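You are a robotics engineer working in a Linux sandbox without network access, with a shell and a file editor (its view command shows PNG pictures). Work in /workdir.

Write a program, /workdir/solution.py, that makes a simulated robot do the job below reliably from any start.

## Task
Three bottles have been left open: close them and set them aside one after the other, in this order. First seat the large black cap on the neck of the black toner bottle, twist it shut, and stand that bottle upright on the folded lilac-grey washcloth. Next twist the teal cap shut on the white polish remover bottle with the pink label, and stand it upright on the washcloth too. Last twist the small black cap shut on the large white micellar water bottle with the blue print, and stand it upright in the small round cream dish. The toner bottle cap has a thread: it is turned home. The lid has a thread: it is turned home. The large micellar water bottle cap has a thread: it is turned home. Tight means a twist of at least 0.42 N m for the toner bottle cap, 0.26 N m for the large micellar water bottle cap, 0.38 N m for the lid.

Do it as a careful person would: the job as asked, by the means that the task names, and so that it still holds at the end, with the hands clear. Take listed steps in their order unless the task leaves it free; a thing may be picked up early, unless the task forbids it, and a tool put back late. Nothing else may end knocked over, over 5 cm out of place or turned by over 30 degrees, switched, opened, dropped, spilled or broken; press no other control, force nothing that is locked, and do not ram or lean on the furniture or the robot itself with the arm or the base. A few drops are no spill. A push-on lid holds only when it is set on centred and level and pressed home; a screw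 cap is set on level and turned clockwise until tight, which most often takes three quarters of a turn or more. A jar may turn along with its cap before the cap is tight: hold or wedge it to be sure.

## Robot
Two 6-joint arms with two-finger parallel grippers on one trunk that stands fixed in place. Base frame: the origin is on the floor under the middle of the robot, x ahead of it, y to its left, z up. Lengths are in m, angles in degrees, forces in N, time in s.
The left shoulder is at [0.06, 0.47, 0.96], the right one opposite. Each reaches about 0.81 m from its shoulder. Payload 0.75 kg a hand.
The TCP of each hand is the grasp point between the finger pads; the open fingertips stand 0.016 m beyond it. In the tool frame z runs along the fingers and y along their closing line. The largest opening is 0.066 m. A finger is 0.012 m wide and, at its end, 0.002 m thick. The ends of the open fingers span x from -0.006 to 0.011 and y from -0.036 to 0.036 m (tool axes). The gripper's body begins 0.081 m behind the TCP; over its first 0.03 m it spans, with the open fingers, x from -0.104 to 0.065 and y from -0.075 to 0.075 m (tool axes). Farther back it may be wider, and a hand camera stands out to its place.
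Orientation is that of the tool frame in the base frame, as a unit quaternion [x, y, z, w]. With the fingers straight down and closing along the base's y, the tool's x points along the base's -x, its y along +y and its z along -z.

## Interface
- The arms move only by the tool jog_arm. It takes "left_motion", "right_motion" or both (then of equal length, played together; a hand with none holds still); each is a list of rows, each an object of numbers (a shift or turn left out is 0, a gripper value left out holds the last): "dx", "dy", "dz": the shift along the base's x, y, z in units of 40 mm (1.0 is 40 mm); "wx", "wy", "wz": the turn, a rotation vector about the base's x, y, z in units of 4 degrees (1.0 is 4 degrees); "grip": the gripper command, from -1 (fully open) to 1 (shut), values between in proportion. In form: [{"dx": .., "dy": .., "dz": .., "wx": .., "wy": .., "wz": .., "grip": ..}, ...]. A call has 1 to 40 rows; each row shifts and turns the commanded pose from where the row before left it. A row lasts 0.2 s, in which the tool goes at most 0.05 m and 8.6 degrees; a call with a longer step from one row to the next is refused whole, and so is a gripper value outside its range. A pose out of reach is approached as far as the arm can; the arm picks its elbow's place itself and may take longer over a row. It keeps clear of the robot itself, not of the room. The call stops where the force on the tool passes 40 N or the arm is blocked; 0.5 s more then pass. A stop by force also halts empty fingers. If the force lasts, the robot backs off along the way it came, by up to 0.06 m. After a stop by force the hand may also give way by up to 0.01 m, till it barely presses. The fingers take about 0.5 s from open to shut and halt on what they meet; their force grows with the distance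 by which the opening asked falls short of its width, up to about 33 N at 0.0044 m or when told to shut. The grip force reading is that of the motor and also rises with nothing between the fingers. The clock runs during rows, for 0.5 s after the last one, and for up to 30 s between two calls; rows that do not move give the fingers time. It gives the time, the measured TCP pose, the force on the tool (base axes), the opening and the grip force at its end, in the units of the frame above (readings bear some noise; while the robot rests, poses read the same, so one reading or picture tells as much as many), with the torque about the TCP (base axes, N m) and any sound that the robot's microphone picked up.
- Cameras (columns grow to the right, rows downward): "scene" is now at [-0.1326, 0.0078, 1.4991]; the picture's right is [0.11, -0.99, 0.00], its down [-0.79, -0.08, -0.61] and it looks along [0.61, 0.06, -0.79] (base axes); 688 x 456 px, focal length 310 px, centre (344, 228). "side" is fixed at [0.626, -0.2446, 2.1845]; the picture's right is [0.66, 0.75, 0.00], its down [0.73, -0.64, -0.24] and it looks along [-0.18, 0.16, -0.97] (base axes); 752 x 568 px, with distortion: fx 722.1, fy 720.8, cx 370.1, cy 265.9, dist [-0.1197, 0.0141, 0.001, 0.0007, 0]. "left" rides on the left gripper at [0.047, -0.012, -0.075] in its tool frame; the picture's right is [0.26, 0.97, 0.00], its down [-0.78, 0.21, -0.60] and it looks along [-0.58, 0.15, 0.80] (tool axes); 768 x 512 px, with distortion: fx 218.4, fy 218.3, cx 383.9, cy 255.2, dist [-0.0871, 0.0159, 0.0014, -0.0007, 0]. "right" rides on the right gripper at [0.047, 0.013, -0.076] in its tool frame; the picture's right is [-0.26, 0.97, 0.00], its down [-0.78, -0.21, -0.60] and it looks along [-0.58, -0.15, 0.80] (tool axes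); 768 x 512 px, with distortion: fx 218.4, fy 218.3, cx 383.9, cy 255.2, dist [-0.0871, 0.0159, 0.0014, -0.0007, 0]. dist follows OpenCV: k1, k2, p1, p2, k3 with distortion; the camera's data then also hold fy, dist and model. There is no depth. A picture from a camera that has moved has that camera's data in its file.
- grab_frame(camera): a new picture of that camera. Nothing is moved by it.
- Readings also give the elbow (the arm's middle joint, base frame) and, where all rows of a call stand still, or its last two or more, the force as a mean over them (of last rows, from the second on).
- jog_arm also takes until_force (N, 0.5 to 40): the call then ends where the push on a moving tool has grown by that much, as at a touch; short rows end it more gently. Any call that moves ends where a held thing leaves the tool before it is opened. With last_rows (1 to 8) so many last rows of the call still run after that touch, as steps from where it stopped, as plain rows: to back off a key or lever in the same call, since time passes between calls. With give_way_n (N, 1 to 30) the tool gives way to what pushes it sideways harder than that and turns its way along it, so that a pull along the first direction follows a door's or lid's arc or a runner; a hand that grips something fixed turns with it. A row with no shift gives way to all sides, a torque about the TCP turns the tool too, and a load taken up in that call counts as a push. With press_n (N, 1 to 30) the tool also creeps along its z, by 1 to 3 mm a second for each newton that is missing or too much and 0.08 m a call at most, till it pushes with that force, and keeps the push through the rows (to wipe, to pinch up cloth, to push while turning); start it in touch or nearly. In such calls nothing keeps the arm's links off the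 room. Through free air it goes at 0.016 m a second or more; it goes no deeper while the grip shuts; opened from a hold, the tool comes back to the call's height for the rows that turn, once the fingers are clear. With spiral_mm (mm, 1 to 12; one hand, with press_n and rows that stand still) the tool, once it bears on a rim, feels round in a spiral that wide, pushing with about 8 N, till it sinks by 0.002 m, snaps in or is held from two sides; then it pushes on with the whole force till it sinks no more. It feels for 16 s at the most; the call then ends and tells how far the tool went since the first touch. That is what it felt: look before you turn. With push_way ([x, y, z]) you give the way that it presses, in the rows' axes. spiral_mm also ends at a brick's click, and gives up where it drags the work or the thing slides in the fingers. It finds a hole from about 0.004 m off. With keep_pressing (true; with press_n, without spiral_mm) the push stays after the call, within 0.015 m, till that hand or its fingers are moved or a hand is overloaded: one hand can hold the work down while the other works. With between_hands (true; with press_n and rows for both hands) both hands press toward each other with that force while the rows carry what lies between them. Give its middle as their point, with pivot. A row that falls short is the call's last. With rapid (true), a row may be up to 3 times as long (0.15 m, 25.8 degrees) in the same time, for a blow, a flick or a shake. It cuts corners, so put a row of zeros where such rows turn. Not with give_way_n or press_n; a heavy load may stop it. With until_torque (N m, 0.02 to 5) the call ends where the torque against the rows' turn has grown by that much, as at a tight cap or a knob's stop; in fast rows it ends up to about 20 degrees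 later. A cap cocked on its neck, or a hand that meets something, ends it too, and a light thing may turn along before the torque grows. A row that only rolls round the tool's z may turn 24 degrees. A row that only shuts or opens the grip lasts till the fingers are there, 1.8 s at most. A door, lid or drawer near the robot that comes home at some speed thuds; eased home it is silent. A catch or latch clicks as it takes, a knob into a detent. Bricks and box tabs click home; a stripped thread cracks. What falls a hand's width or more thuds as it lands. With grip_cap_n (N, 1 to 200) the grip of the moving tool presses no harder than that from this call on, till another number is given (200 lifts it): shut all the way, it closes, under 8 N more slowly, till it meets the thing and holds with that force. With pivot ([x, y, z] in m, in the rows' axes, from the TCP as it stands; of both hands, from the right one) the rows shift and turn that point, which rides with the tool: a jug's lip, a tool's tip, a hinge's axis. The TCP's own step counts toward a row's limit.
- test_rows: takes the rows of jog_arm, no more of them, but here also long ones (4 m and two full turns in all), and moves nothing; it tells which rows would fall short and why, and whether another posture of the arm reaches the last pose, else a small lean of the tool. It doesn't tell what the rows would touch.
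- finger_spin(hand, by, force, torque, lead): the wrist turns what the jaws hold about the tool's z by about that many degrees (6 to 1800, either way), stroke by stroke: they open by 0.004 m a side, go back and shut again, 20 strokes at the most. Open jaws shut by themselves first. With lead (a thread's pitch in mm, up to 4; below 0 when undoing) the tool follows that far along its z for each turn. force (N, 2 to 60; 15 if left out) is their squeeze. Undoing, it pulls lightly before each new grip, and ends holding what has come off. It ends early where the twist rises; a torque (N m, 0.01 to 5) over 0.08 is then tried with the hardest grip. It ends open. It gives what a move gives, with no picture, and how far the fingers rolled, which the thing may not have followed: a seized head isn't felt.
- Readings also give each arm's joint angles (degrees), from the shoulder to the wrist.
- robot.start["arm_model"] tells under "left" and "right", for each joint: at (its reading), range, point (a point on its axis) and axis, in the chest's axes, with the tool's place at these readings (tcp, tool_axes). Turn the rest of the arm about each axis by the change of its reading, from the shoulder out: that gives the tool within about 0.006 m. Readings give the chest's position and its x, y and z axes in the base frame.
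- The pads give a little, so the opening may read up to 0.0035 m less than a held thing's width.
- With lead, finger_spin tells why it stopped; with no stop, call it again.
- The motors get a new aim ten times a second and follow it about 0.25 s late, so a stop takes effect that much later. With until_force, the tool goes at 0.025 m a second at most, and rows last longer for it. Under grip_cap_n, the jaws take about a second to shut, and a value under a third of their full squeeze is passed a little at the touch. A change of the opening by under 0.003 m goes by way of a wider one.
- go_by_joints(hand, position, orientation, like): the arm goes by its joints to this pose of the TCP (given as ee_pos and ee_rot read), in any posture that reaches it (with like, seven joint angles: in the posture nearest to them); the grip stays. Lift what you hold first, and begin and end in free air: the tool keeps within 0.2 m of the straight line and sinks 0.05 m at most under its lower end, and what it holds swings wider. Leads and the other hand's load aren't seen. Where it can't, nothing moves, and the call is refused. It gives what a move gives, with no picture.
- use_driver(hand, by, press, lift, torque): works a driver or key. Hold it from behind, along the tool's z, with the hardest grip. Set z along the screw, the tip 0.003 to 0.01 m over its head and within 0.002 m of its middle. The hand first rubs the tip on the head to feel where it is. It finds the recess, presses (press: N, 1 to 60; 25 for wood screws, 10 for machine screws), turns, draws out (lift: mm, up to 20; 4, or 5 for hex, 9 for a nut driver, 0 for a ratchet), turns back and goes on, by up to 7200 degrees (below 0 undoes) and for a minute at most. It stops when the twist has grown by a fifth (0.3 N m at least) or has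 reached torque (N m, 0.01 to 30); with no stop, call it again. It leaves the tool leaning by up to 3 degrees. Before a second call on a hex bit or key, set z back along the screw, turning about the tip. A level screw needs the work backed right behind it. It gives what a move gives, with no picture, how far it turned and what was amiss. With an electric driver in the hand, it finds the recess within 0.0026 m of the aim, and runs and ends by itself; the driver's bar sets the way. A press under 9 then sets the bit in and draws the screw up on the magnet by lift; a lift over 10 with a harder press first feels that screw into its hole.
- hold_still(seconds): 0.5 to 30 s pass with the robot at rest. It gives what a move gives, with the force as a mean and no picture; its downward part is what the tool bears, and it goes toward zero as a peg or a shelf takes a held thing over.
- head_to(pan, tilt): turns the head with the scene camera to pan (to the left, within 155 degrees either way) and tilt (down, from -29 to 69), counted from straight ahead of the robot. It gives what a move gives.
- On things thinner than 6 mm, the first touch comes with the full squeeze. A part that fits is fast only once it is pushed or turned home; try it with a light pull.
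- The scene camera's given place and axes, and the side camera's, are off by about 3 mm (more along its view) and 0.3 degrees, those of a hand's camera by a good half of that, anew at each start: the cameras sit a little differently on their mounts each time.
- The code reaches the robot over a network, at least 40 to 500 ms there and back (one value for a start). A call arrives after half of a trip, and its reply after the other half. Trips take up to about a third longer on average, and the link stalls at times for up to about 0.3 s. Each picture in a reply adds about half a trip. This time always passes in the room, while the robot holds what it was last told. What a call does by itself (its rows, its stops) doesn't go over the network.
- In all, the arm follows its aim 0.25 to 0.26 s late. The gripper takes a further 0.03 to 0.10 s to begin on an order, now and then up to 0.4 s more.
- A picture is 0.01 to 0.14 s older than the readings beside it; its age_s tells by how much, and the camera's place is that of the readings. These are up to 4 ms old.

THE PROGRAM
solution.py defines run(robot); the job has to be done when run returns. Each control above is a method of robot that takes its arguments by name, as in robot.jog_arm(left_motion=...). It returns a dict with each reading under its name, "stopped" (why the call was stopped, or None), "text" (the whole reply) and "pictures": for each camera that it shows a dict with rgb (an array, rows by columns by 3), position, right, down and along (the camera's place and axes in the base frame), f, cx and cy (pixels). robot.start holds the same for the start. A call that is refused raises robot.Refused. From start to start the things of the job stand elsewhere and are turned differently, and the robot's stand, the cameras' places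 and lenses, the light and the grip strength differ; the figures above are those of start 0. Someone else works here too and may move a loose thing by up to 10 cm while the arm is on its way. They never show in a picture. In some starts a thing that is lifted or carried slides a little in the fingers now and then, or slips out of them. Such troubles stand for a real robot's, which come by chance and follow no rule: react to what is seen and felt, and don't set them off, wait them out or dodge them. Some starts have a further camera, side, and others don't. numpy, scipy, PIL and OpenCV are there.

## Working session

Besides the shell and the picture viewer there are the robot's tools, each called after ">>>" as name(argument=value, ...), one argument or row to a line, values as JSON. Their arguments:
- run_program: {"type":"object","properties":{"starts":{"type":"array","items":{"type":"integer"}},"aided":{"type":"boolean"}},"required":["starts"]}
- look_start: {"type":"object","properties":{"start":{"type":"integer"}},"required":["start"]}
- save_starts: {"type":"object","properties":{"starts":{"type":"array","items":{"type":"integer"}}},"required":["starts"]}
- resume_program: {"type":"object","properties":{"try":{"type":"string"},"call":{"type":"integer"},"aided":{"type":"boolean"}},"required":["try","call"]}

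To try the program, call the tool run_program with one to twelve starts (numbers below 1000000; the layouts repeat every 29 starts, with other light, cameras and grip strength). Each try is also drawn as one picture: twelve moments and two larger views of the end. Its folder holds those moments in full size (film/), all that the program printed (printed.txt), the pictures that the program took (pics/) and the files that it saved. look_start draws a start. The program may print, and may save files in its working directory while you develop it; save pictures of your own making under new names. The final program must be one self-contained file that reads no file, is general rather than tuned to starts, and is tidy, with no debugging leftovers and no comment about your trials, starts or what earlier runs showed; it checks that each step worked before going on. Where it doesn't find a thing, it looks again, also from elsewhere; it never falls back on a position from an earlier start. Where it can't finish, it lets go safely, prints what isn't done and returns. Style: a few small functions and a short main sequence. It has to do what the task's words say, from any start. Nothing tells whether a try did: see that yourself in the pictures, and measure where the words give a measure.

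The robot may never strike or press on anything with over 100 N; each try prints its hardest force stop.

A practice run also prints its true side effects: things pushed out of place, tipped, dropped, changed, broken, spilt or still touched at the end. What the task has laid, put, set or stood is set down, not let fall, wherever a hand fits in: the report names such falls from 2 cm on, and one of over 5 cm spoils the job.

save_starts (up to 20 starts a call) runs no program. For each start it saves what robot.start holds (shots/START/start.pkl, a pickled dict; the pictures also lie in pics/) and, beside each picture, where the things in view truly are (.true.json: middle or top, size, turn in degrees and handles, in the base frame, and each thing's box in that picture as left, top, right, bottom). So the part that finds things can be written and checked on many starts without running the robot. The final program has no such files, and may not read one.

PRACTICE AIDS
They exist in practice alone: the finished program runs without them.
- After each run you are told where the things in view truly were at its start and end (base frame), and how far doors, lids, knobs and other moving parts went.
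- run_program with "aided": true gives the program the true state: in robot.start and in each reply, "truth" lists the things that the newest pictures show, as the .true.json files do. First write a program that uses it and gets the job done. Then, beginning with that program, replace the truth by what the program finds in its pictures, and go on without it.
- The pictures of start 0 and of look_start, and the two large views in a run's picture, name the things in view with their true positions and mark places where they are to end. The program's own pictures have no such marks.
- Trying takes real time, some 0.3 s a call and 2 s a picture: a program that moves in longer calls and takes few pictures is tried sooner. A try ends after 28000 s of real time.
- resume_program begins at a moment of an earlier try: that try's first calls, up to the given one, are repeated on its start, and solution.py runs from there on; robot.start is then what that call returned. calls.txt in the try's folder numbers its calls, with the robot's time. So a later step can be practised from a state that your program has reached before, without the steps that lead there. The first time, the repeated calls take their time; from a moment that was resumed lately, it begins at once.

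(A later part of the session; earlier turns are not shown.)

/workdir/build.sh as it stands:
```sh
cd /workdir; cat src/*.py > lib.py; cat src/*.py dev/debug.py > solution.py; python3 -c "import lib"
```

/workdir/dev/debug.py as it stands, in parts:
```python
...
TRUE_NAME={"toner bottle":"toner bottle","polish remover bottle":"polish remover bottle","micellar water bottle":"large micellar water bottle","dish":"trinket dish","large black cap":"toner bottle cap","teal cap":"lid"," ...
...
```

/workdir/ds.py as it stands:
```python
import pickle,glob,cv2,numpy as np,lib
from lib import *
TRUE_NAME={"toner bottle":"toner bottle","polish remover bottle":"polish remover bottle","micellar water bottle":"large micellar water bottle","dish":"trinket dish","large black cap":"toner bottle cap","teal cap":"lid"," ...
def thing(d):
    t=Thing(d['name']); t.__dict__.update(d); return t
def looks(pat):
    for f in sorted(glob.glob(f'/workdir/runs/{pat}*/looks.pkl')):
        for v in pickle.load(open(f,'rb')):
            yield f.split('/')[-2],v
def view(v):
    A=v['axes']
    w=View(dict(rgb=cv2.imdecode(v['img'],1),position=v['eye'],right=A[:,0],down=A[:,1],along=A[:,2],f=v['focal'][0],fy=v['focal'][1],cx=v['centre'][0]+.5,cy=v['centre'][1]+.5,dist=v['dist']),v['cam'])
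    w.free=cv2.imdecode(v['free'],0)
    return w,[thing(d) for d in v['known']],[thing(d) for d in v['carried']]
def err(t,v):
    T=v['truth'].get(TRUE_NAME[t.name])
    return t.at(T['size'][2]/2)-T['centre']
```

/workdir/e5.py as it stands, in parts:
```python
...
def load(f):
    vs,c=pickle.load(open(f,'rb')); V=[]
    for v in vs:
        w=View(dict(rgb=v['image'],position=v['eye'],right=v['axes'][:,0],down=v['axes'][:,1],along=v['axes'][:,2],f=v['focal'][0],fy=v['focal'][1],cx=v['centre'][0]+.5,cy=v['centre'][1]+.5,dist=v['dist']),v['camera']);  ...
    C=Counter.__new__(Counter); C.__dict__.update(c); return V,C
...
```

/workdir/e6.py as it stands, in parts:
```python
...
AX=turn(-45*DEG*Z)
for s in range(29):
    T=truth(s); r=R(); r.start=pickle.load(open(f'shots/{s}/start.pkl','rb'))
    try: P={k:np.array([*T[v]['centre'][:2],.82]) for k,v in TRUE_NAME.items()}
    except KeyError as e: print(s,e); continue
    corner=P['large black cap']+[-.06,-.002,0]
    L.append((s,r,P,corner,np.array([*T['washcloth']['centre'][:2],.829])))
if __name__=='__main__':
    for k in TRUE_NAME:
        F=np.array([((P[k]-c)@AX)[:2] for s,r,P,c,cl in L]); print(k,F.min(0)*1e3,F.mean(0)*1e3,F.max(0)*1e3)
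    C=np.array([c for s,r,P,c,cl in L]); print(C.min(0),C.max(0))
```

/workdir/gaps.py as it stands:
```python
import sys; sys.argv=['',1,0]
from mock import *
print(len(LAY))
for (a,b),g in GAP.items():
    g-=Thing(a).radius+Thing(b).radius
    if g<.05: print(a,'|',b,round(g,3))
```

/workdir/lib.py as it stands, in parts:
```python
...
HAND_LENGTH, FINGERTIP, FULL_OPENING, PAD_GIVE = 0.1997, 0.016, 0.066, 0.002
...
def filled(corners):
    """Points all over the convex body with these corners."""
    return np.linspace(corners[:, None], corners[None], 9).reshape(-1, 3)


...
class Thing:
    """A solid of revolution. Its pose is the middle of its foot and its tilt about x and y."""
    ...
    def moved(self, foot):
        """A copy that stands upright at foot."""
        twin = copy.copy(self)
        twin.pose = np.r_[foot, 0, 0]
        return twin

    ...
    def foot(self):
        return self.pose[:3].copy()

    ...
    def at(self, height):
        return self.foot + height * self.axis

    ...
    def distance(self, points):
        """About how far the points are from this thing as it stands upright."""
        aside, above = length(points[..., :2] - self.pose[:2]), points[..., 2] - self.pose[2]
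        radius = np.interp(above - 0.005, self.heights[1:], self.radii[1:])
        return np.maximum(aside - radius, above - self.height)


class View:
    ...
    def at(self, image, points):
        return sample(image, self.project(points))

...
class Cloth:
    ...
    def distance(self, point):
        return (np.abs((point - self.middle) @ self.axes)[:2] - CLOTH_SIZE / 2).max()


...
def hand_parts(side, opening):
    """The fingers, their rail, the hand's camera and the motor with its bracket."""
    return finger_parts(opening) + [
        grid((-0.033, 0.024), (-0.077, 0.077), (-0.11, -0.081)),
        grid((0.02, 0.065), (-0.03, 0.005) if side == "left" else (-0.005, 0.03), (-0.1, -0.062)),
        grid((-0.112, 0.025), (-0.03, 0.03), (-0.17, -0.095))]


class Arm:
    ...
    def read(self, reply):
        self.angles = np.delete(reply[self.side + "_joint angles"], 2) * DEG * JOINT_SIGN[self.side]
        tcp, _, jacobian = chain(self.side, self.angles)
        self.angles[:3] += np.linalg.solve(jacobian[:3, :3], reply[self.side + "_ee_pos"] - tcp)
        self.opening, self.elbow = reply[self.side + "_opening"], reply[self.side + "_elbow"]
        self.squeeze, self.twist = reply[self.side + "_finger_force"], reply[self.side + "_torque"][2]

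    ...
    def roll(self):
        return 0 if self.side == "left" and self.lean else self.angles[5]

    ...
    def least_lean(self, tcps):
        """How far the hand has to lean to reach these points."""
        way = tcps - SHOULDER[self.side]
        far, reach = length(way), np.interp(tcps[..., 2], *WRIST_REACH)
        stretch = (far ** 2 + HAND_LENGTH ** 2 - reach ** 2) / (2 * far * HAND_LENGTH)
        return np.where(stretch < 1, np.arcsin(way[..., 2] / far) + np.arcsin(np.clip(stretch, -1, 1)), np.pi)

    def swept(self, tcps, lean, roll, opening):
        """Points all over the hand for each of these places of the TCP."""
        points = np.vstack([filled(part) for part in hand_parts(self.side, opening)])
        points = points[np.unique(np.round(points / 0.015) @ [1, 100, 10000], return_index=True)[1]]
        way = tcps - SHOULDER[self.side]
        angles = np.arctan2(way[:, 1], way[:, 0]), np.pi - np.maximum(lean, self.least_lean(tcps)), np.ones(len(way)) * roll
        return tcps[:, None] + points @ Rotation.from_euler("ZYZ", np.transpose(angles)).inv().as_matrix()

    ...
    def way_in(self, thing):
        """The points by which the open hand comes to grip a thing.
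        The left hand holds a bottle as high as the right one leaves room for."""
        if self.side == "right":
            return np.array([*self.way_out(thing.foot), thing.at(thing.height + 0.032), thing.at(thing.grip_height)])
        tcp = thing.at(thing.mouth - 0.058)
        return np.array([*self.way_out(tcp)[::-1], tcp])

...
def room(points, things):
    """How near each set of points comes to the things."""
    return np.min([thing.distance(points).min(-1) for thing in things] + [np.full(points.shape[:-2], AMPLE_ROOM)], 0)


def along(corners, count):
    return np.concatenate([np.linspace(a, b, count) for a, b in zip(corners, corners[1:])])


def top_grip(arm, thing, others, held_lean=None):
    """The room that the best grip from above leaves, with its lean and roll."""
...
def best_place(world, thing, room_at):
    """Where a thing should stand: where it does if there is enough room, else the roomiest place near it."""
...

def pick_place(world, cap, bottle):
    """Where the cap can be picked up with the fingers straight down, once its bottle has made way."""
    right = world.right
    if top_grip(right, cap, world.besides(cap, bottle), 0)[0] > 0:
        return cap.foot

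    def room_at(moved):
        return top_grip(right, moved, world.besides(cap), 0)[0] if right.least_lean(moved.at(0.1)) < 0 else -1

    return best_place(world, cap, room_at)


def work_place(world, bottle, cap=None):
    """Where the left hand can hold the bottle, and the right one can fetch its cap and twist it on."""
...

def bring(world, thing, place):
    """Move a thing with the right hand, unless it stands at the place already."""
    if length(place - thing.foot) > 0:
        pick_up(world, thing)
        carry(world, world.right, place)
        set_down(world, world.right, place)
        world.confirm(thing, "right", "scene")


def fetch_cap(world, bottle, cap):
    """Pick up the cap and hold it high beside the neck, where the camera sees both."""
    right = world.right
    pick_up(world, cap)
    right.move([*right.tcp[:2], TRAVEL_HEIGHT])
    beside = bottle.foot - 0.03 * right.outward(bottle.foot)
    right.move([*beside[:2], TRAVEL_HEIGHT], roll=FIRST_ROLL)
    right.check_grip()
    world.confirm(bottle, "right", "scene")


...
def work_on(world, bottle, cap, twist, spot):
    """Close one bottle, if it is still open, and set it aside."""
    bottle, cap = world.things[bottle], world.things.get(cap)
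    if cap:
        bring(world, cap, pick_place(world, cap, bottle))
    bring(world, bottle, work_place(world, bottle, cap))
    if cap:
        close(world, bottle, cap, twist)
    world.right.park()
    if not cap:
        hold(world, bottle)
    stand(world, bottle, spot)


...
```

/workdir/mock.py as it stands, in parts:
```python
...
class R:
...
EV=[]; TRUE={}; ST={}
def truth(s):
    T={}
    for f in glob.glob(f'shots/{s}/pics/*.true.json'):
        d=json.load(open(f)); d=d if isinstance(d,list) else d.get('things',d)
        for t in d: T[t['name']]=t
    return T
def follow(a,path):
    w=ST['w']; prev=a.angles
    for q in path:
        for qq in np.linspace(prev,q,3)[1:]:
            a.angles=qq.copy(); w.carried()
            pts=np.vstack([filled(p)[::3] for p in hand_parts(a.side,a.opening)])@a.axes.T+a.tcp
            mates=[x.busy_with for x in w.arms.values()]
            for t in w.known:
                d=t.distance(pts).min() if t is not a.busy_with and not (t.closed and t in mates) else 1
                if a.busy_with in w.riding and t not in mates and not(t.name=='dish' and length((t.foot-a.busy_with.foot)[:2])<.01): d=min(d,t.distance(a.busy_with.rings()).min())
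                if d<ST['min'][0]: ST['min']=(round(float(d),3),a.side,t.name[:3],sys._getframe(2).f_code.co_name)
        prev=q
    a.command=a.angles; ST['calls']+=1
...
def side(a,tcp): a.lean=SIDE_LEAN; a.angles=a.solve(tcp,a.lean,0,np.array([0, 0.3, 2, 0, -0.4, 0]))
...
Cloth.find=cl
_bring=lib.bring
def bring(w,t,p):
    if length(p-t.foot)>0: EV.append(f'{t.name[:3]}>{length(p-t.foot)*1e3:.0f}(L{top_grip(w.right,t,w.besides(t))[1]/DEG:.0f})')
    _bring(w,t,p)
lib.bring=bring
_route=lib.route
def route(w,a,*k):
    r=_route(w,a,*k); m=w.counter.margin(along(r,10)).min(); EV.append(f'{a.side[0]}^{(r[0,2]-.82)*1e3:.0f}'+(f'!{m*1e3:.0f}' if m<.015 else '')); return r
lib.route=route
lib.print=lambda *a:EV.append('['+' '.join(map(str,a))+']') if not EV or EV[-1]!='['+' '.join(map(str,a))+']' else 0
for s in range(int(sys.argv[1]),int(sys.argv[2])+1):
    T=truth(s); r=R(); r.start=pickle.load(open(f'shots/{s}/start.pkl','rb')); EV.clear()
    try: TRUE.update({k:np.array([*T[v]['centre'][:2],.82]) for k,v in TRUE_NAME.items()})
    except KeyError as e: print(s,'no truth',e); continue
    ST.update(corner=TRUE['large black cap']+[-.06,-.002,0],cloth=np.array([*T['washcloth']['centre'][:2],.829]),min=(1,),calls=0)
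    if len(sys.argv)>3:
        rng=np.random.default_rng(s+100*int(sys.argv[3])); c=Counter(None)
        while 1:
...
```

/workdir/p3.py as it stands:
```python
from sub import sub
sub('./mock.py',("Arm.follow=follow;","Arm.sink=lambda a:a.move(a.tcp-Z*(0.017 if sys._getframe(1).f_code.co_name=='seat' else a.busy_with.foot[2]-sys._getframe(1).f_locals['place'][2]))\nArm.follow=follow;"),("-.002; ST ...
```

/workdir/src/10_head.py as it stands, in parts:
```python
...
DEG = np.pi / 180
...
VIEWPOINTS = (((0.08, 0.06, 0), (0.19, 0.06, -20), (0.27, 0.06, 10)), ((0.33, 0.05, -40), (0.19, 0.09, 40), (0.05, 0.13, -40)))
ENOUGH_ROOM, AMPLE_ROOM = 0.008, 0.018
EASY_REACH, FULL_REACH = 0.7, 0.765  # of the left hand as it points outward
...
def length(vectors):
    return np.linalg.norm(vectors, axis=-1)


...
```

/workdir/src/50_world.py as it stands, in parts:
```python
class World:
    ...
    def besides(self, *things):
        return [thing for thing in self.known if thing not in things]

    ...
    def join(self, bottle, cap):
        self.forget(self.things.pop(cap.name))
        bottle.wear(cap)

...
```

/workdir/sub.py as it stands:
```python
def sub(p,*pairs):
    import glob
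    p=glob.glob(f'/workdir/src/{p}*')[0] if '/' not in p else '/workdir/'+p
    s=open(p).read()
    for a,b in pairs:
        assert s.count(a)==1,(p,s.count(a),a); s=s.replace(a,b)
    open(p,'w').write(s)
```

```bash
cd /workdir && python3 - <<'E'
from sub import sub
sub('./mock.py',("for s in range(int(sys.argv[1]),int(sys.argv[2])+1):\n    T=truth(s); r=R(); r.start=pickle.load(open(f'shots/{s}/start.pkl','rb')); EV.clear()\n",
'''LAY=[]
for s in range(29):
    T=truth(s)
    try: P={k:np.array([*T[v]['centre'][:2],.82]) for k,v in TRUE_NAME.items()}
    except KeyError: continue
    LAY.append((s,{k:p-P['large black cap'] for k,p in P.items()}))
GAP={(a,b):min(length(L[a]-L[b]) for _,L in LAY) for a in TRUE_NAME for b in TRUE_NAME if a<b}
for s in range(int(sys.argv[1]),int(sys.argv[2])+1):
    rng=np.random.default_rng(s); s0=s if s<1000 else LAY[rng.integers(len(LAY))][0]
    T=truth(s0); r=R(); r.start=pickle.load(open(f'shots/{s0}/start.pkl','rb')); EV.clear()
'''),("    if len(sys.argv)>3:\n",'''    while s>=1000:
        for k in TRUE:
            if 'cap' not in k: TRUE[k]=TRUE['large black cap']+LAY[rng.integers(len(LAY))][1][k]+rng.normal(0,.007,3)*[1,1,0]
        if all(length(TRUE[a]-TRUE[b])>min(g-.004,Thing(a).radius+Thing(b).radius+.02) for (a,b),g in GAP.items()): break
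    if len(sys.argv)>3:
'''))
E
sh build.sh; python3 gaps.py; export OMP_NUM_THREADS=1 OPENBLAS_NUM_THREADS=1; (timeout 550 python3 mock.py 1000 1099 > mx0.txt 2>&1 &); timeout 550 python3 mock.py 1100 1199 > mx1.txt 2>&1; sleep 3; wc -l mx0.txt mx1.txt; grep -h '\[\|(-\|(0.00[0-3]\|(0.0,' mx0.txt mx1.txt | cut -c1-260
```

```text
29
polish remover bottle | toner bottle 0.031
polish remover bottle | small black cap 0.024
micellar water bottle | polish remover bottle 0.031
dish | teal cap 0.036
dish | small black cap 0.021
large black cap | toner bottle 0.018
large black cap | teal cap 0.026
small black cap | toner bottle 0.026
small black cap | teal cap 0.034
   48 mx0.txt
   52 mx1.txt
  100 total
1000 8s (0.001, 'right', 'mic', 'press') l^60 pol>80(L0) r^40 l^60 mic>249(L0) r^40 l^60
1001 7s (0.001, 'right', 'mic', 'press') l^60 pol>80(L12) r^40 l^60 mic>175(L0) r^40 l^60
1002 16s (0.009, 'right', 'ton', 'press') l^40 pol>97(L12) [Trouble: there is no room to grip the polish remover bottle] pol>97(L12) [Trouble: there is no room to grip the polish remover bottle] pol>97(L12) [Trouble: there is no room to grip the polish remover
1003 10s (0.001, 'right', 'mic', 'press') l^60 pol>74(L12) r^40 l^60 mic>199(L0) r^40 l^60
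1004 9s (0.001, 'right', 'mic', 'press') l^60 pol>86(L12) r^40 l^60 mic>117(L0) r^40 l^60
1005 13s (0.001, 'right', 'mic', 'press') l^60 pol>118(L0) r^40 l^60 mic>207(L0) r^40 l^60
1006 16s (0.001, 'right', 'mic', 'press') ton>50(L0) r^40 l^40 pol>120(L0) r^40 l^40 mic>251(L0) r^40 l^60
1007 10s (0.001, 'right', 'mic', 'press') l^60 pol>107(L12) r^40 l^60 mic>243(L0) r^40 l^60
1008 14s (0.001, 'right', 'mic', 'press') l^60 pol>27(L0) r^40 l^40 mic>190(L0) r^40 l^60
1009 9s (0.001, 'right', 'mic', 'press') l^60 pol>73(L0) r^40 l^40!3 mic>169(L0) r^40 l^60
1010 7s (0.001, 'right', 'mic', 'press') l^40 pol>63(L0) r^40 l^40 mic>146(L0) r^40 l^60
1011 11s (0.001, 'right', 'mic', 'press') ton>46(L0) r^40 l^60 pol>120(L0) r^40 l^60 mic>188(L0) r^40 l^60
1012 10s (0.001, 'right', 'mic', 'press') l^40 pol>41(L0) r^40 l^40 mic>176(L0) r^40 l^60
1013 11s (0.001, 'right', 'mic', 'press') l^60 pol>99(L0) r^40 l^60 mic>141(L0) r^40 l^60
1014 6s (0.001, 'right', 'mic', 'press') l^60 pol>100(L0) r^40 l^60 mic>107(L0) r^40 l^60
1015 7s (0.001, 'right', 'mic', 'press') l^60 pol>149(L12) r^40 l^60 mic>225(L12) r^40 l^60
1016 8s (0.001, 'right', 'mic', 'press') l^60 pol>107(L12) r^40 l^60 mic>130(L0) r^40 l^60
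1017 10s (0.001, 'right', 'mic', 'press') l^60 pol>105(L0) r^40 l^60 mic>172(L0) r^40 l^60
1018 6s (0.001, 'right', 'mic', 'press') ton>15(L12) r^40 l^60 tea>23(L12) r^40 pol>49(L12) r^40 l^60 sma>24(L12) r^40 mic>109(L0) r^40 l^60
1019 9s (0.001, 'right', 'mic', 'press') l^60 pol>97(L12) r^40 l^60 mic>219(L0) r^40 l^60
1020 14s (0.001, 'right', 'mic', 'press') ton>25(L0) r^40 l^60 pol>94(L12) r^40 l^40 mic>280(L0) r^40 l^60
1021 13s (0.001, 'right', 'mic', 'press') l^60 pol>81(L12) r^40 l^60 mic>142(L0) r^40!15 l^60
1022 7s (0.001, 'right', 'mic', 'press') ton>18(L0) r^40 l^60 tea>23(L12) r^40 pol>72(L24) r^40 l^40 sma>24(L12) r^40 mic>78(L0) r^40 l^60
1023 18s (0.001, 'right', 'mic', 'press') ton>43(L0) r^40 l^40 pol>75(L0) r^40 l^40 mic>173(L0) r^40 l^60
1024 10s (0.001, 'right', 'mic', 'press') ton>39(L0) r^40 l^60 pol>141(L24) r^40 l^60 mic>263(L12) r^40 l^60
1025 10s (0.001, 'right', 'mic', 'press') l^60 pol>46(L0) r^40 l^60 mic>177(L0) r^40 l^60
1026 9s (0.001, 'right', 'mic', 'press') l^40!5 pol>86(L0) r^40 l^40!3 mic>179(L0) r^40 l^60
1027 9s (0.001, 'right', 'mic', 'press') l^60 pol>81(L0) r^40 l^60 mic>171(L0) r^40 l^60
1028 9s (0.001, 'right', 'mic', 'press') l^40 pol>162(L24) r^40!11 l^40 mic>196(L12) r^40 l^60
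1029 10s (0.001, 'right', 'mic', 'press') ton>35(L0) r^40 l^60 pol>118(L24) r^40 l^60 mic>224(L24) r^40 l^60
1030 12s (0.001, 'right', 'mic', 'press') l^60 pol>105(L0) r^40 l^60 mic>178(L0) r^40 l^60
1031 7s (0.001, 'right', 'mic', 'press') l^60 tea>23(L12) r^40 pol>66(L12) r^40 l^60 sma>24(L12) r^40 mic>70(L0) r^40 l^60
1032 49s (0.009, 'right', 'ton', 'press') ton>75(L0) r^40 l^40 pol>173(L24) [Trouble: there is no room to grip the polish remover bottle] pol>173(L24) [Trouble: there is no room to grip the polish remover bottle] pol>173(L24) [Trouble: there is no room to grip
1033 7s (0.001, 'right', 'mic', 'press') l^60 pol>62(L0) r^40 l^40 mic>142(L0) r^40 l^60
1034 8s (0.001, 'right', 'mic', 'press') l^60 pol>84(L0) r^40 l^60 mic>155(L0) r^40 l^60
1035 14s (0.001, 'right', 'mic', 'press') ton>50(L0) r^40 l^60 pol>89(L0) r^40 l^60 mic>249(L0) r^40 l^60
1036 13s (0.001, 'right', 'mic', 'press') ton>40(L0) r^40 l^60 pol>127(L0) r^40!12 l^60 mic>191(L0) r^40 l^60
1037 19s (0.001, 'right', 'mic', 'press') ton>28(L0) r^40 l^60 pol>125(L0) r^40 l^60 mic>246(L0) r^40 l^60
1038 15s (0.001, 'right', 'mic', 'press') ton>46(L0) r^40 l^60 pol>155(L12) r^40 l^60 mic>143(L0) r^40 l^60
1039 12s (0.001, 'right', 'mic', 'press') l^40 pol>166(L12) r^40 l^40 mic>190(L0) r^40 l^60
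1040 10s (0.001, 'right', 'mic', 'press') l^60 pol>73(L0) r^40 l^60 mic>227(L0) r^40 l^60
1041 6s (0.005, 'right', 'sma', 'settle') l^60 tea>23(L12) r^40 pol>88(L24) [Trouble: there is no room to grip the polish remover bottle] pol>88(L24) [Trouble: there is no room to grip the polish remover bottle] pol>88(L24) [Trouble: there is no room to grip t
1042 10s (0.001, 'right', 'mic', 'press') l^60 pol>53(L0) r^40 l^60 mic>114(L0) r^40 l^60
1043 7s (0.001, 'right', 'mic', 'press') ton>29(L0) r^40 l^40 pol>73(L24) r^40 l^40 mic>175(L12) r^40 l^60
1044 16s (0.001, 'right', 'mic', 'press') l^60 pol>48(L0) r^40 l^40 mic>241(L0) r^40 l^60
1045 9s (0.001, 'right', 'mic', 'press') l^40!12 pol>102(L0) r^40 l^40!13 mic>148(L0) r^40 l^60
1046 12s (0.001, 'right', 'mic', 'press') l^60 pol>111(L0) r^40 l^60 mic>182(L0) r^40 l^60
1047 11s (0.001, 'right', 'mic', 'press') l^60 pol>65(L0) r^40 l^40 mic>131(L0) r^40 l^60
1100 6s (0.001, 'right', 'mic', 'press') l^40!12 pol>136(L24) r^40 l^40!13 mic>330(L24) r^40 l^60
1101 7s (0.001, 'right', 'mic', 'press') l^60 pol>105(L12) r^40 l^40!13 mic>173(L0) r^40 l^60
1102 17s (0.001, 'right', 'mic', 'press') ton>12(L0) r^40 l^40 pol>159(L0) r^40 l^40 mic>267(L0) r^40 l^60
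1103 14s (0.001, 'right', 'mic', 'press') ton>40(L0) r^40 l^40!4 pol>116(L12) r^40 l^40!13 mic>210(L0) r^40 l^60
1104 10s (0.001, 'right', 'mic', 'press') l^60 pol>118(L12) r^40 l^60 mic>125(L0) r^40 l^60
1105 7s (0.009, 'right', 'ton', 'press') l^60 pol>91(L24) [Trouble: there is no room to grip the polish remover bottle] pol>91(L24) [Trouble: there is no room to grip the polish remover bottle] pol>91(L24) [Trouble: there is no room to grip the polish remover 
1106 9s (0.001, 'right', 'mic', 'press') l^60 pol>49(L0) r^40 l^60 mic>179(L0) r^40 l^60
1107 16s (0.001, 'right', 'mic', 'press') l^40 pol>130(L0) r^40 l^40 mic>187(L0) r^40 l^60
1108 6s (0.001, 'right', 'mic', 'press') l^40 tea>23(L12) r^40 pol>46(L12) r^40 l^60 sma>24(L12) r^40 mic>109(L12) r^40 l^60
1109 8s (0.001, 'right', 'mic', 'press') l^60 pol>77(L0) r^40 l^60 mic>81(L0) r^40 l^60
1110 11s (0.001, 'right', 'mic', 'press') l^60 pol>177(L12) r^40 l^60 mic>201(L0) r^40 l^60
1111 11s (0.001, 'right', 'mic', 'press') l^40!0 pol>70(L0) r^40 l^60 mic>160(L0) r^40 l^60
1112 10s (0.001, 'right', 'mic', 'press') l^40 pol>143(L0) r^40 l^40 mic>208(L0) r^40 l^60
1113 10s (0.001, 'right', 'mic', 'press') l^60 pol>90(L12) r^40 l^40!13 mic>174(L0) r^40 l^60
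1114 11s (0.001, 'right', 'mic', 'press') l^60 pol>90(L12) r^40 l^60 mic>149(L0) r^40 l^60
1115 8s (0.001, 'right', 'mic', 'press') l^60 pol>95(L12) r^40 l^40 mic>125(L0) r^40 l^60
1116 11s (0.001, 'right', 'mic', 'press') ton>38(L0) r^40 l^60 pol>67(L0) r^40 l^40 mic>322(L12) r^40 l^60
1117 12s (0.001, 'right', 'mic', 'press') ton>21(L0) r^40 l^40 pol>98(L0) r^40 l^40 mic>212(L0) r^40 l^60
1118 5s (0.001, 'right', 'mic', 'press') ton>7(L0) r^40 l^40 pol>107(L12) r^40 l^40 mic>182(L12) r^40 l^60
1119 5s (0.001, 'right', 'mic', 'press') l^60 tea>23(L12) r^40 pol>37(L12) r^40 l^40 sma>24(L12) r^40 mic>106(L12) r^40 l^60
1120 9s (0.001, 'right', 'mic', 'press') l^60 pol>100(L0) r^40 l^60 mic>182(L0) r^40 l^60
1121 10s (0.001, 'right', 'mic', 'press') l^60 pol>70(L12) r^40 l^60 mic>179(L0) r^40 l^60
1122 16s (0.001, 'right', 'mic', 'press') l^40!10 pol>194(L0) r^40 l^60 mic>156(L0) r^40 l^60
1123 14s (0.001, 'right', 'mic', 'press') ton>27(L0) r^40 l^60 pol>103(L0) r^40 l^60 mic>131(L0) r^40 l^60
1124 7s (0.001, 'right', 'mic', 'press') l^40 tea>23(L12) r^40 pol>92(L24) r^40 l^40 sma>24(L12) r^40 mic>49(L0) r^40 l^60
1125 8s (0.001, 'right', 'mic', 'press') l^40 pol>91(L12) r^40 l^40 mic>98(L0) r^40 l^60
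1126 15s (0.001, 'right', 'mic', 'press') l^60 pol>71(L0) r^40 l^60 mic>123(L0) r^40 l^60
1127 11s (0.001, 'right', 'mic', 'press') l^40 pol>91(L0) r^40 l^40 mic>119(L0) r^40 l^60
1128 10s (0.001, 'right', 'mic', 'press') l^40!12 pol>124(L24) r^40 l^40 mic>142(L12) r^40 l^60
1129 12s (0.001, 'right', 'mic', 'press') l^60 pol>144(L12) r^40 l^60 mic>311(L0) r^40 l^60
1130 10s (0.001, 'right', 'mic', 'press') l^60 pol>126(L24) r^40 l^60 mic>220(L24) r^40 l^60
1131 15s (0.001, 'right', 'mic', 'press') l^40!12 pol>59(L0) r^40 l^40!13 mic>133(L0) r^40 l^60
1132 12s (0.001, 'right', 'mic', 'press') l^40!15 pol>101(L12) r^40 l^40 mic>179(L0) r^40 l^60
1133 12s (0.009, 'right', 'ton', 'press') l^40!4 pol>123(L24) [Trouble: there is no room to grip the polish remover bottle] pol>123(L24) [Trouble: there is no room to grip the polish remover bottle] pol>123(L24) [Trouble: there is no room to grip the polish re
1134 6s (0.001, 'right', 'mic', 'press') l^60 l^40!-6 mic>68(L0) r^40 l^60
1135 7s (0.001, 'right', 'mic', 'press') l^60 tea>23(L12) r^40 pol>44(L12) r^40 l^60 sma>24(L12) r^40 mic>159(L0) r^40 l^60
1136 10s (0.001, 'right', 'mic', 'press') ton>42(L0) r^40 l^40!12 pol>109(L24) r^40 l^40!13 mic>284(L12) r^40 l^60
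1137 14s (0.001, 'right', 'mic', 'press') ton>21(L0) r^40 l^60 pol>171(L12) r^40 l^60 mic>215(L0) r^40 l^60
1138 13s (0.001, 'right', 'mic', 'press') l^60 pol>122(L0) r^40 l^60 mic>266(L0) r^40 l^60
1139 11s (0.001, 'right', 'mic', 'press') l^40!12 pol>146(L0) r^40 l^40!13 mic>204(L0) r^40 l^60
1140 14s (0.001, 'right', 'mic', 'press') ton>19(L0) r^40 l^60 pol>164(L0) r^40 l^60 mic>199(L12) r^40 l^60
1141 9s (0.001, 'right', 'mic', 'press') l^40 pol>101(L0) r^40 l^40 mic>147(L0) r^40 l^60
1142 11s (0.001, 'right', 'mic', 'press') ton>39(L0) r^40 l^60 pol>71(L12) r^40 l^40!3 mic>208(L0) r^40 l^60
1143 10s (0.001, 'right', 'mic', 'press') l^60 pol>94(L12) r^40 l^60 mic>191(L0) r^40 l^60
1144 9s (0.001, 'right', 'mic', 'press') l^60 pol>93(L24) r^40 l^40!13 mic>287(L12) r^40 l^60
1145 10s (0.001, 'right', 'mic', 'press') l^60 pol>96(L12) r^40 l^60 mic>157(L0) r^40 l^60
1146 12s (0.001, 'right', 'mic', 'press') l^60 pol>72(L0) r^40 l^60 mic>143(L0) r^40 l^60
1147 11s (0.001, 'right', 'mic', 'press') l^40!11 pol>92(L0) r^40 l^40!13 mic>160(L0) r^40 l^60
1148 11s (0.001, 'right', 'mic', 'press') ton>34(L0) r^40 l^60 pol>73(L12) r^40 l^60 mic>170(L0) r^40 l^60
1149 15s (0.001, 'right', 'mic', 'press') l^60 pol>82(L0) r^40 l^60 mic>184(L0) r^40 l^60
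1150 10s (0.001, 'right', 'mic', 'press') l^60 pol>89(L12) r^40 l^60 mic>189(L0) r^40 l^60
1151 8s (0.001, 'right', 'mic', 'press') l^60 pol>85(L12) r^40 l^60 mic>104(L0) r^40 l^60
```

```bash
cd /workdir && python3 - <<'E'
from sub import sub
sub('10',('ENOUGH_ROOM, AMPLE_ROOM = 0.008, 0.018','LEAST_ROOM, ENOUGH_ROOM, AMPLE_ROOM = 0.003, 0.008, 0.018'))
sub('60',('''def pick_place(world''','''def hindrance(world, thing, others):
    """The neighbour that has to make way before a thing can be gripped from above, if any."""
    right = world.right
    best = top_grip(right, thing, others)[0], None
    for other in [other for other in others if other.grip_height and not other.closed and best[0] < LEAST_ROOM]:
        rest = [third for third in others if third is not other]
        left = min(top_grip(right, thing, rest)[0], top_grip(right, other, world.besides(other))[0])
        if left > best[0] + 0.001:
            best = left, other
    return best[1]


def waiting_place(world, neighbour, thing):
    """Where a neighbour leaves room to grip a thing."""
    right = world.right
    lean = top_grip(right, neighbour, world.besides(neighbour))[1]

    def room_at(moved):
        return min(top_grip(right, moved, world.besides(neighbour), lean)[0],
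                   top_grip(right, thing, world.besides(thing, neighbour) + [moved])[0])

    return best_place(world, neighbour, room_at)


def pick_place(world'''))
sub('70',('''def fetch_cap(world''','''def make_room(world, thing, others):
    """Move aside the one of the others that keeps the right hand from a thing."""
    neighbour = hindrance(world, thing, others)
    if neighbour:
        bring(world, neighbour, waiting_place(world, neighbour, thing))


def fetch_cap(world'''),('''    if cap:
        bring(world, cap, pick''','''    if cap:
        make_room(world, cap, world.besides(cap, bottle))
        make_room(world, bottle, world.besides(bottle))
        bring(world, cap, pick'''))
sub('./mock.py',("if t is not a.busy_with and not (t.closed and t in mates) else 1","if t not in mates else 1"),
 ("(L{top_grip(w.right,t,w.besides(t))[1]/DEG:.0f})')","(L{top_grip(w.right,t,w.besides(t))[1]/DEG:.0f},{top_grip(w.right,t,w.besides(t))[0]*1e3:.0f})')"),
 ("if not EV or EV[-1]!='['+' '.join(map(str,a))+']' else 0","if not EV or EV[-1]!='['+' '.join(map(str,a))+']' else 0\nlib.ROUNDS=5\n_h=lib.hindrance\ndef h(*a):\n    r=_h(*a)\n    if r: EV.append('WAY')\n    return r\nlib.hindrance=h"))
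E
sh build.sh; export OMP_NUM_THREADS=1 OPENBLAS_NUM_THREADS=1; for s in 1002 1032 1041 1105 1133; do python3 mock.py $s $s | cut -c1-250; done
```

```text
1002 8s (0.013, 'left', 'dis', 'carry') l^40 WAY mic>25(L0,18) r^40 pol>97(L12,18) r^40 l^60 mic>110(L0,18) r^40 l^60
1032 15s (0.005, 'right', 'sma', 'settle') ton>75(L0,18) r^40 l^40 WAY mic>84(L0,18) r^40 pol>205(L24,17) r^40 l^40 mic>140(L0,18) r^40 l^60
1041 8s (0.005, 'right', 'sma', 'settle') l^60 WAY mic>27(L12,15) r^40 tea>23(L12,10) r^40 pol>88(L24,18) r^40 l^60 sma>24(L12,18) r^40 mic>132(L12,18) r^40 l^60
1105 7s (0.017, 'right', 'mic', 'settle') l^60 WAY mic>25(L12,18) r^40 pol>91(L24,18) r^40 l^60 mic>153(L12,18) r^40 l^60
1133 8s (0.004, 'right', 'pol', 'settle') l^40!4 WAY mic>36(L12,7) r^40 pol>123(L24,18) r^40 l^40!2 mic>211(L12,18) r^40 l^60
```

```bash
cd /workdir && export OMP_NUM_THREADS=1 OPENBLAS_NUM_THREADS=1; (python3 mock.py 0 28 > mk0.txt 2>&1; python3 mock.py 1200 1299 > mx0.txt 2>&1) & (python3 mock.py 1300 1369 > mx1.txt 2>&1;  python3 mock.py 1400 1449 1 > mx2.txt 2>&1); wait; wc -l mk0.txt mx?.txt; grep -h 'Trouble\|(-\|(0.00[0-2]\|(0.0,\|Error' mk0.txt mx?.txt | cut -c1-220; grep -c WAY mk0.txt mx?.txt
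```

```text
Still running in the background as job /tmp/bash_jobs.1000/a8faecca7ea0 (pid 9125).
```

```bash
cat /tmp/bash_jobs.1000/a8faecca7ea0/stdout; cd /workdir; grep WAY mk0.txt
```

```text
   29 mk0.txt
  100 mx0.txt
   70 mx1.txt
   50 mx2.txt
  249 total
1242 10s (0.001, 'right', 'mic', 'settle') l^60 pol>162(L12,1) r^40 l^60 mic>193(L24,18) r^40 l^60
1270 14s (-0.002, 'right', 'mic', 'settle') ton>42(L0,18) r^40!12 l^60 pol>141(L12,5) r^40 l^60 mic>172(L0,18) r^40 l^60
1283 11s (-0.009, 'right', 'mic', 'let_go') l^40 WAY mic>190(L0,18) r^40!0 tea>23(L12,10) r^60 [Trouble: there is no room for the polish remover bottle] [Not done: the polish remover bottle is not closed] [Not done: the 
1302 18s (0.001, 'right', 'dis', 'settle') ton>18(L0,18) r^40 l^60 pol>155(L0,18) r^40 l^60 mic>296(L0,18) r^40 l^60
1404 20s (0.002, 'right', 'sma', 'settle') <lar[ 0.08  -0.041]> ton>108(L0,18) r^40!0 l^60 pol>84(L0,18) r^40 l^60 mic>148(L0,18) r^40 l^60
1443 11s (-0.005, 'right', 'sma', 'let_go') <tea[0.049 0.019]> ton>12(L0,18) r^40 l^60 tea>52(L12,7) r^40 pol>63(L12,18) r^40 l^60 mic>161(L12,18) r^40 l^60
mk0.txt:0
mx0.txt:4
mx1.txt:6
mx2.txt:4
```

```bash
cd /workdir && python3 - <<'E'
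from sub import sub
sub('60',('''def hindrance(world, thing, others):
    """The neighbour that has to make way before a thing can be gripped from above, if any."""
    right = world.right
    best = top_grip(right, thing, others)[0], None
    for other in [other for other in others if other.grip_height and not other.closed and best[0] < LEAST_ROOM]:
        rest = [third for third in others if third is not other]
        left = min(top_grip(right, thing, rest)[0], top_grip(right, other, world.besides(other))[0])
        if left > best[0] + 0.001:
            best = left, other
    return best[1]
''','''def hindrance(world, thing):
    """The open bottle or loose cap that has to make way before a thing can be gripped from above, if any."""
    right = world.right
    best = top_grip(right, thing, world.besides(thing))[0], None
    if best[0] > LEAST_ROOM:
        return None
    for other in world.besides(thing, world.things["dish"]):
        left = min(top_grip(right, thing, world.besides(thing, other))[0], top_grip(right, other, world.besides(other))[0])
        if left > best[0] + 0.001 and not other.closed:
            best = left, other
    return best[1]
'''),('''        return cap.foot

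    def room_at(moved):
        return top_grip(right, moved, world.besides(cap), 0)[0] if right.least_lean(moved.at(0.1)) < 0 else -1
''','''        return cap.foot
    leans = 0, top_grip(right, cap, world.besides(cap))[1]

    def room_at(moved):
        if right.least_lean(moved.at(0.1)) >= 0:
            return -1
        return min(top_grip(right, moved, world.besides(cap), lean)[0] for lean in leans)
'''))
sub('70',('''def make_room(world, thing, others):
    """Move aside the one of the others that keeps the right hand from a thing."""
    neighbour = hindrance(world, thing, others)
    if neighbour:
        bring(world, neighbour, waiting_place(world, neighbour, thing))


''',''),('''        make_room(world, cap, world.besides(cap, bottle))
        make_room(world, bottle, world.besides(bottle))
        bring(world, cap, pick_place(world, cap, bottle))
    bring(world, bottle, work_place(world, bottle, cap))
''','''        bring(world, cap, pick_place, bottle)
    bring(world, bottle, work_place, cap)
'''),('''def bring(world, thing, place):
    """Move a thing with the right hand, unless it stands at the place already."""
    if length(place - thing.foot) > 0:
''','''def bring(world, thing, choose_place, partner):
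    """Move a thing with the right hand, unless it stands well already. A neighbour that is in the way goes first."""
    place = choose_place(world, thing, partner)
    neighbour = hindrance(world, thing)
    if neighbour and length(place - thing.foot) > 0:
        bring(world, neighbour, waiting_place, thing)
        place = choose_place(world, thing, partner)
    if length(place - thing.foot) > 0:
'''))
s=open('mock.py').read()
a=s.index('_bring=lib.bring'); b=s.index('_route=lib.route')
s=s[:a]+'''_pu=lib.pick_up
def pu(w,t):
    g=top_grip(w.right,t,w.besides(t)); EV.append(f'{t.name[:3]}(L{g[1]/DEG:.0f},{g[0]*1e3:.0f})'); _pu(w,t)
lib.pick_up=pu
'''+s[b:]
s=s.replace("EV.append(f'{a.side[0]}^","EV.append(f'{a.side[0]}{length(r[0]-r[2])*1e3:.0f}^").replace("_h=lib.hindrance","_h=lib.waiting_place").replace("if r: EV.append('WAY')","EV.append('WAY')").replace("lib.hindrance=h","lib.waiting_place=h")
open('mock.py','w').write(s)
E
sh build.sh; export OMP_NUM_THREADS=1 OPENBLAS_NUM_THREADS=1; (for s in 1002 1032 1041 1105 1133 ; do python3 mock.py $s $s | cut -c1-250; done) & (for s in 1283 1242 1270; do python3 mock.py $s $s | cut -c1-250; done; python3 mock.py 1443 1443 1); wait
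```

```text
1283 10s (0.005, 'right', 'sma', 'settle') lar(L0,18) l447^40 tea(L12,10) r33^40 WAY mic(L0,18) r190^40!0 [Trouble: there is no room for the polish remover bottle] [Not done: the polish remover bottle is not closed] [Not done: the micellar water bott
1002 11s (0.013, 'left', 'dis', 'carry') lar(L0,18) l440^40 WAY mic(L0,18) r25^40 pol(L12,18) r97^40 tea(L0,18) l361^60 mic(L0,18) r110^40 sma(L0,18) l171^60
1242 10s (0.001, 'right', 'mic', 'settle') lar(L0,12) l446^60 pol(L12,1) r162^40 tea(L0,16) l352^60 mic(L24,18) r193^40 sma(L0,13) l172^60
1032 21s (0.005, 'right', 'sma', 'settle') ton(L0,18) r75^40 lar(L0,18) l434^40 WAY mic(L0,18) r84^40 pol(L24,17) r205^40 tea(L0,9) l343^40 mic(L0,18) r140^40 sma(L0,8) l153^60
1270 16s (-0.002, 'right', 'mic', 'settle') ton(L0,18) r42^40!12 lar(L0,13) l424^60 pol(L12,5) r141^40 tea(L0,16) l352^60 mic(L0,18) r172^40 sma(L0,8) l152^60
1041 9s (0.005, 'right', 'sma', 'settle') lar(L0,11) l440^60 tea(L12,10) r33^40 WAY mic(L12,15) r27^40 pol(L24,18) r88^40 tea(L0,18) l369^60 sma(L12,18) r24^40 mic(L12,18) r132^40 sma(L0,18) l203^60
1443 10s (0.006, 'right', 'dis', 'settle') <tea[0.049 0.019]> ton(L0,18) r12^40 lar(L0,18) l435^60 tea(L12,7) r70^40 pol(L12,18) r72^40 tea(L0,18) l332^60 mic(L12,18) r161^40 sma(L0,13) l166^60
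1105 8s (0.017, 'right', 'mic', 'settle') lar(L0,18) l445^60 WAY mic(L12,18) r25^40 pol(L24,18) r91^40 tea(L0,18) l343^60 mic(L12,18) r153^40 sma(L0,17) l188^60
1133 9s (0.004, 'right', 'pol', 'settle') lar(L0,18) l436^40!4 WAY mic(L12,7) r36^40 pol(L24,18) r123^40 tea(L0,18) l343^40!2 mic(L12,18) r211^40 sma(L0,17) l185^60
```

```bash
cd /workdir && cat > dbg1.py <<'E'
import sys; n=sys.argv[1]; sys.argv=['',n,n]
import lib, numpy as np
from lib import *
_h=lib.hindrance
def h(w,t):
    r=_h(w,t)
    if t.name.startswith('pol'):
        print({x.name[:3]:(x.foot[:2].round(3).tolist()) for x in w.known}, 'corner',w.counter.corner)
        a=w.right; way=a.way_in(t); print('least',a.least_lean(way)/DEG)
        for lean in (0,12,24,36):
            print(lean,[int(1e3*room(a.swept(along(way,3),lean*DEG,roll*DEG,FULL_OPENING),w.besides(t)).min()) for roll in (-160,-30,-15,0,15,30,160)], int(1e3*room(a.swept(along(way,9),lean*DEG,0,FULL_OPENING),w.besides(t)).min()))
    return r
lib.hindrance=h
import mock
E
for s in 1283 1242 1270; do python3 dbg1.py $s | cut -c1-250; done
```

```text
{'dis': [0.422, 0.105], 'sma': [0.396, 0.0], 'mic': [0.511, -0.208], 'pol': [0.475, -0.13], 'ton': [0.621, 0.279], 'tea': [0.322, 0.012]} corner [ 0.244 -0.009  0.82 ]
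least [11.369  1.033 -8.833]
0 [6, 18, 8, -1, 8, -1, 13] -1
12 [-3, 15, 2, 2, 1, 1, 6] 2
24 [-2, 11, -5, 2, -5, 2, 0] 2
36 [-1, 1, -2, 0, -4, 0, -4] 0
1283 9s (0.005, 'right', 'sma', 'settle') lar(L0,18) l447^40 tea(L12,10) r33^40 WAY mic(L0,18) r190^40!0 [Trouble: there is no room for the polish remover bottle] [Not done: the polish remover bottle is not closed] [Not done: the micellar water bottl
{'dis': [0.521, 0.008], 'tea': [0.417, -0.035], 'sma': [0.467, -0.071], 'mic': [0.619, -0.256], 'pol': [0.561, -0.211], 'ton': [0.692, 0.209]} corner [ 0.315 -0.08   0.82 ]
least [18.529  8.723 -0.707]
0 [8, -4, -6, -4, 7, 18, -4] -4
12 [13, 0, -2, 1, 11, 18, -1] 1
24 [12, 3, 1, 5, 13, 18, 3] 5
36 [11, 5, 5, 6, 11, 18, 6] 6
1242 8s (0.001, 'right', 'mic', 'settle') lar(L0,12) l446^60 pol(L12,1) r162^40 tea(L0,16) l352^60 mic(L24,18) r193^40 sma(L0,13) l172^60
{'dis': [0.497, -0.052], 'tea': [0.382, -0.071], 'sma': [0.431, -0.106], 'mic': [0.552, -0.28], 'pol': [0.522, -0.2], 'ton': [0.657, 0.173]} corner [ 0.279 -0.115  0.82 ]
least [10.926  0.554 -9.341]
0 [-1, 13, 4, 0, 4, 1, 8] 0
12 [-3, 11, -2, 4, -2, 4, 2] 4
24 [0, 4, -1, 3, 0, 4, -2] 3
36 [0, 1, 0, 1, 0, 6, 1] 1
1270 13s (-0.002, 'right', 'mic', 'settle') ton(L0,18) r42^40!12 lar(L0,13) l424^60 pol(L12,5) r141^40 tea(L0,16) l352^60 mic(L0,18) r172^40 sma(L0,8) l152^60
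```

```bash
cd /workdir && python3 - <<'E'
from sub import sub
sub('60',('if left > best[0] + 0.001 + 0.02 * (lean - best[1]):','if left > best[0] + 0.001 + 2 * max(best[0], 0) * (lean - best[1]):'),
 ('''    """The room that the best grip from above leaves, with its lean and roll."""''','''    """The room that the best grip from above leaves, with its lean and roll. More lean has to pay off in room."""'''),
 ('''    """Where a neighbour leaves room to grip a thing."""''','''    """Where a neighbour leaves room to grip a thing. Half the usual room will do, so that it stays near."""'''),
 ('''        return min(top_grip(right, moved, world.besides(neighbour), lean)[0],
                   top_grip''','''        return 2 * min(top_grip(right, moved, world.besides(neighbour), lean)[0],
                       top_grip'''))
E
sh build.sh; export OMP_NUM_THREADS=1 OPENBLAS_NUM_THREADS=1; (for s in 1002 1032 1041 1105 1133 ; do python3 mock.py $s $s | cut -c1-250; done) & (for s in 1283 1242 1270; do python3 mock.py $s $s | cut -c1-250; done); wait
```

```text
1283 7s (0.005, 'right', 'sma', 'settle') lar(L0,18) l447^40 tea(L12,10) r33^40 WAY mic(L0,18) r10^40 pol(L12,10) r48^40 tea(L0,18) l369^40 sma(L12,18) r24^40 mic(L0,18) r130^40 sma(L0,18) l227^60
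1002 8s (0.011, 'right', 'mic', 'settle') lar(L0,18) l440^40 WAY mic(L0,18) r16^40 pol(L12,11) r97^40 tea(L0,18) l361^60 mic(L0,18) r120^40 sma(L0,18) l163^60
1242 10s (0.005, 'right', 'mic', 'settle') lar(L0,12) l446^60 pol(L24,5) r162^40 tea(L0,16) l352^60 mic(L24,18) r193^40 sma(L0,13) l172^60
1032 19s (0.007, 'right', 'dis', 'settle') ton(L0,18) r75^40 lar(L0,18) l434^40 WAY mic(L0,18) r27^40 pol(L24,13) r173^40 tea(L0,15) l308^40 mic(L0,18) r250^40 sma(L0,8) l153^60
1270 14s (-0.002, 'right', 'mic', 'settle') ton(L0,18) r42^40!12 lar(L0,13) l424^60 pol(L12,5) r141^40 tea(L0,16) l352^60 mic(L0,18) r172^40 sma(L0,8) l152^60
1041 7s (0.005, 'right', 'sma', 'settle') lar(L0,11) l440^60 tea(L12,10) r33^40 WAY mic(L12,15) r20^40 pol(L24,9) r88^40 tea(L0,18) l369^60 sma(L12,18) r24^40 mic(L12,18) r122^40 sma(L0,18) l203^60
1105 8s (0.01, 'right', 'mic', 'settle') lar(L0,18) l445^60 WAY mic(L12,18) r15^40 pol(L24,10) r91^40 tea(L0,18) l343^60 mic(L12,18) r143^40 sma(L0,17) l188^60
1133 8s (0.004, 'right', 'pol', 'settle') lar(L0,18) l436^40!4 WAY mic(L12,7) r26^40 pol(L24,10) r123^40 tea(L0,18) l343^40!2 mic(L12,18) r201^40 sma(L0,17) l185^60
```

```bash
cd /workdir && python3 - <<'E'
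from lib import *
import time
pts=np.vstack([filled(p) for p in hand_parts('right',.066)])
dense=np.vstack([np.linspace(p[:,None],p[None],60).reshape(-1,3) for p in hand_parts('right',.066)])
rng=np.random.default_rng(0); t=Thing('micellar water bottle')
for v in (.015,.012,.01,.008,.004):
    q=pts[np.unique(np.round(pts/v)@[1,100,10000],return_index=True)[1]]; err=[]
    for k in range(1500):
        R=Rotation.from_euler('ZYZ',[0,np.pi-rng.choice([0,.21,.42]),0]).as_matrix(); a=rng.uniform(0,6.3)
        p=np.array([np.cos(a),np.sin(a),0])*rng.uniform(.05,.12)+Z*rng.choice([.02,.034,.083,.117])
        d=t.distance(dense@R.T+p).min()
        if -.005<d<.012: err.append(t.distance(q@R.T+p).min()-d)
    print(v,len(q),len(err),(np.percentile(err,[50,90,99,100])*1e3).round(1))
E
```

```text
0.015 380 394 [0.6 3.3 7.2 9.2]
0.012 500 381 [0.6 3.2 5.  6.9]
0.01 704 403 [0.6 3.3 6.7 9.4]
0.008 923 392 [0.2 2.1 3.5 4.1]
0.004 1350 379 [0.1 1.3 3.1 3.9]
```

```bash
cd /workdir && python3 - <<'E'
from sub import sub
sub('40',('np.round(points / 0.015)','np.round(points / 0.008)'))
E
sh build.sh; export OMP_NUM_THREADS=1 OPENBLAS_NUM_THREADS=1; (python3 mock.py 0 28 > mk0.txt 2>&1; python3 mock.py 1240 1299 > mx0.txt 2>&1) & (python3 mock.py 1500 1559 > mx1.txt 2>&1;  python3 mock.py 1600 1629 1 > mx2.txt 2>&1); wait; wc -l mk0.txt mx?.txt; grep -h 'Trouble\|(-\|(0.00[0-2]\|(0.0,\|Error' mk0.txt mx?.txt | cut -c1-260; grep -c WAY mk0.txt mx?.txt; cat mk0.txt | cut -c1-200
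```

```text
Still running in the background as job /tmp/bash_jobs.1000/f83e6f791f92 (pid 9677).
```

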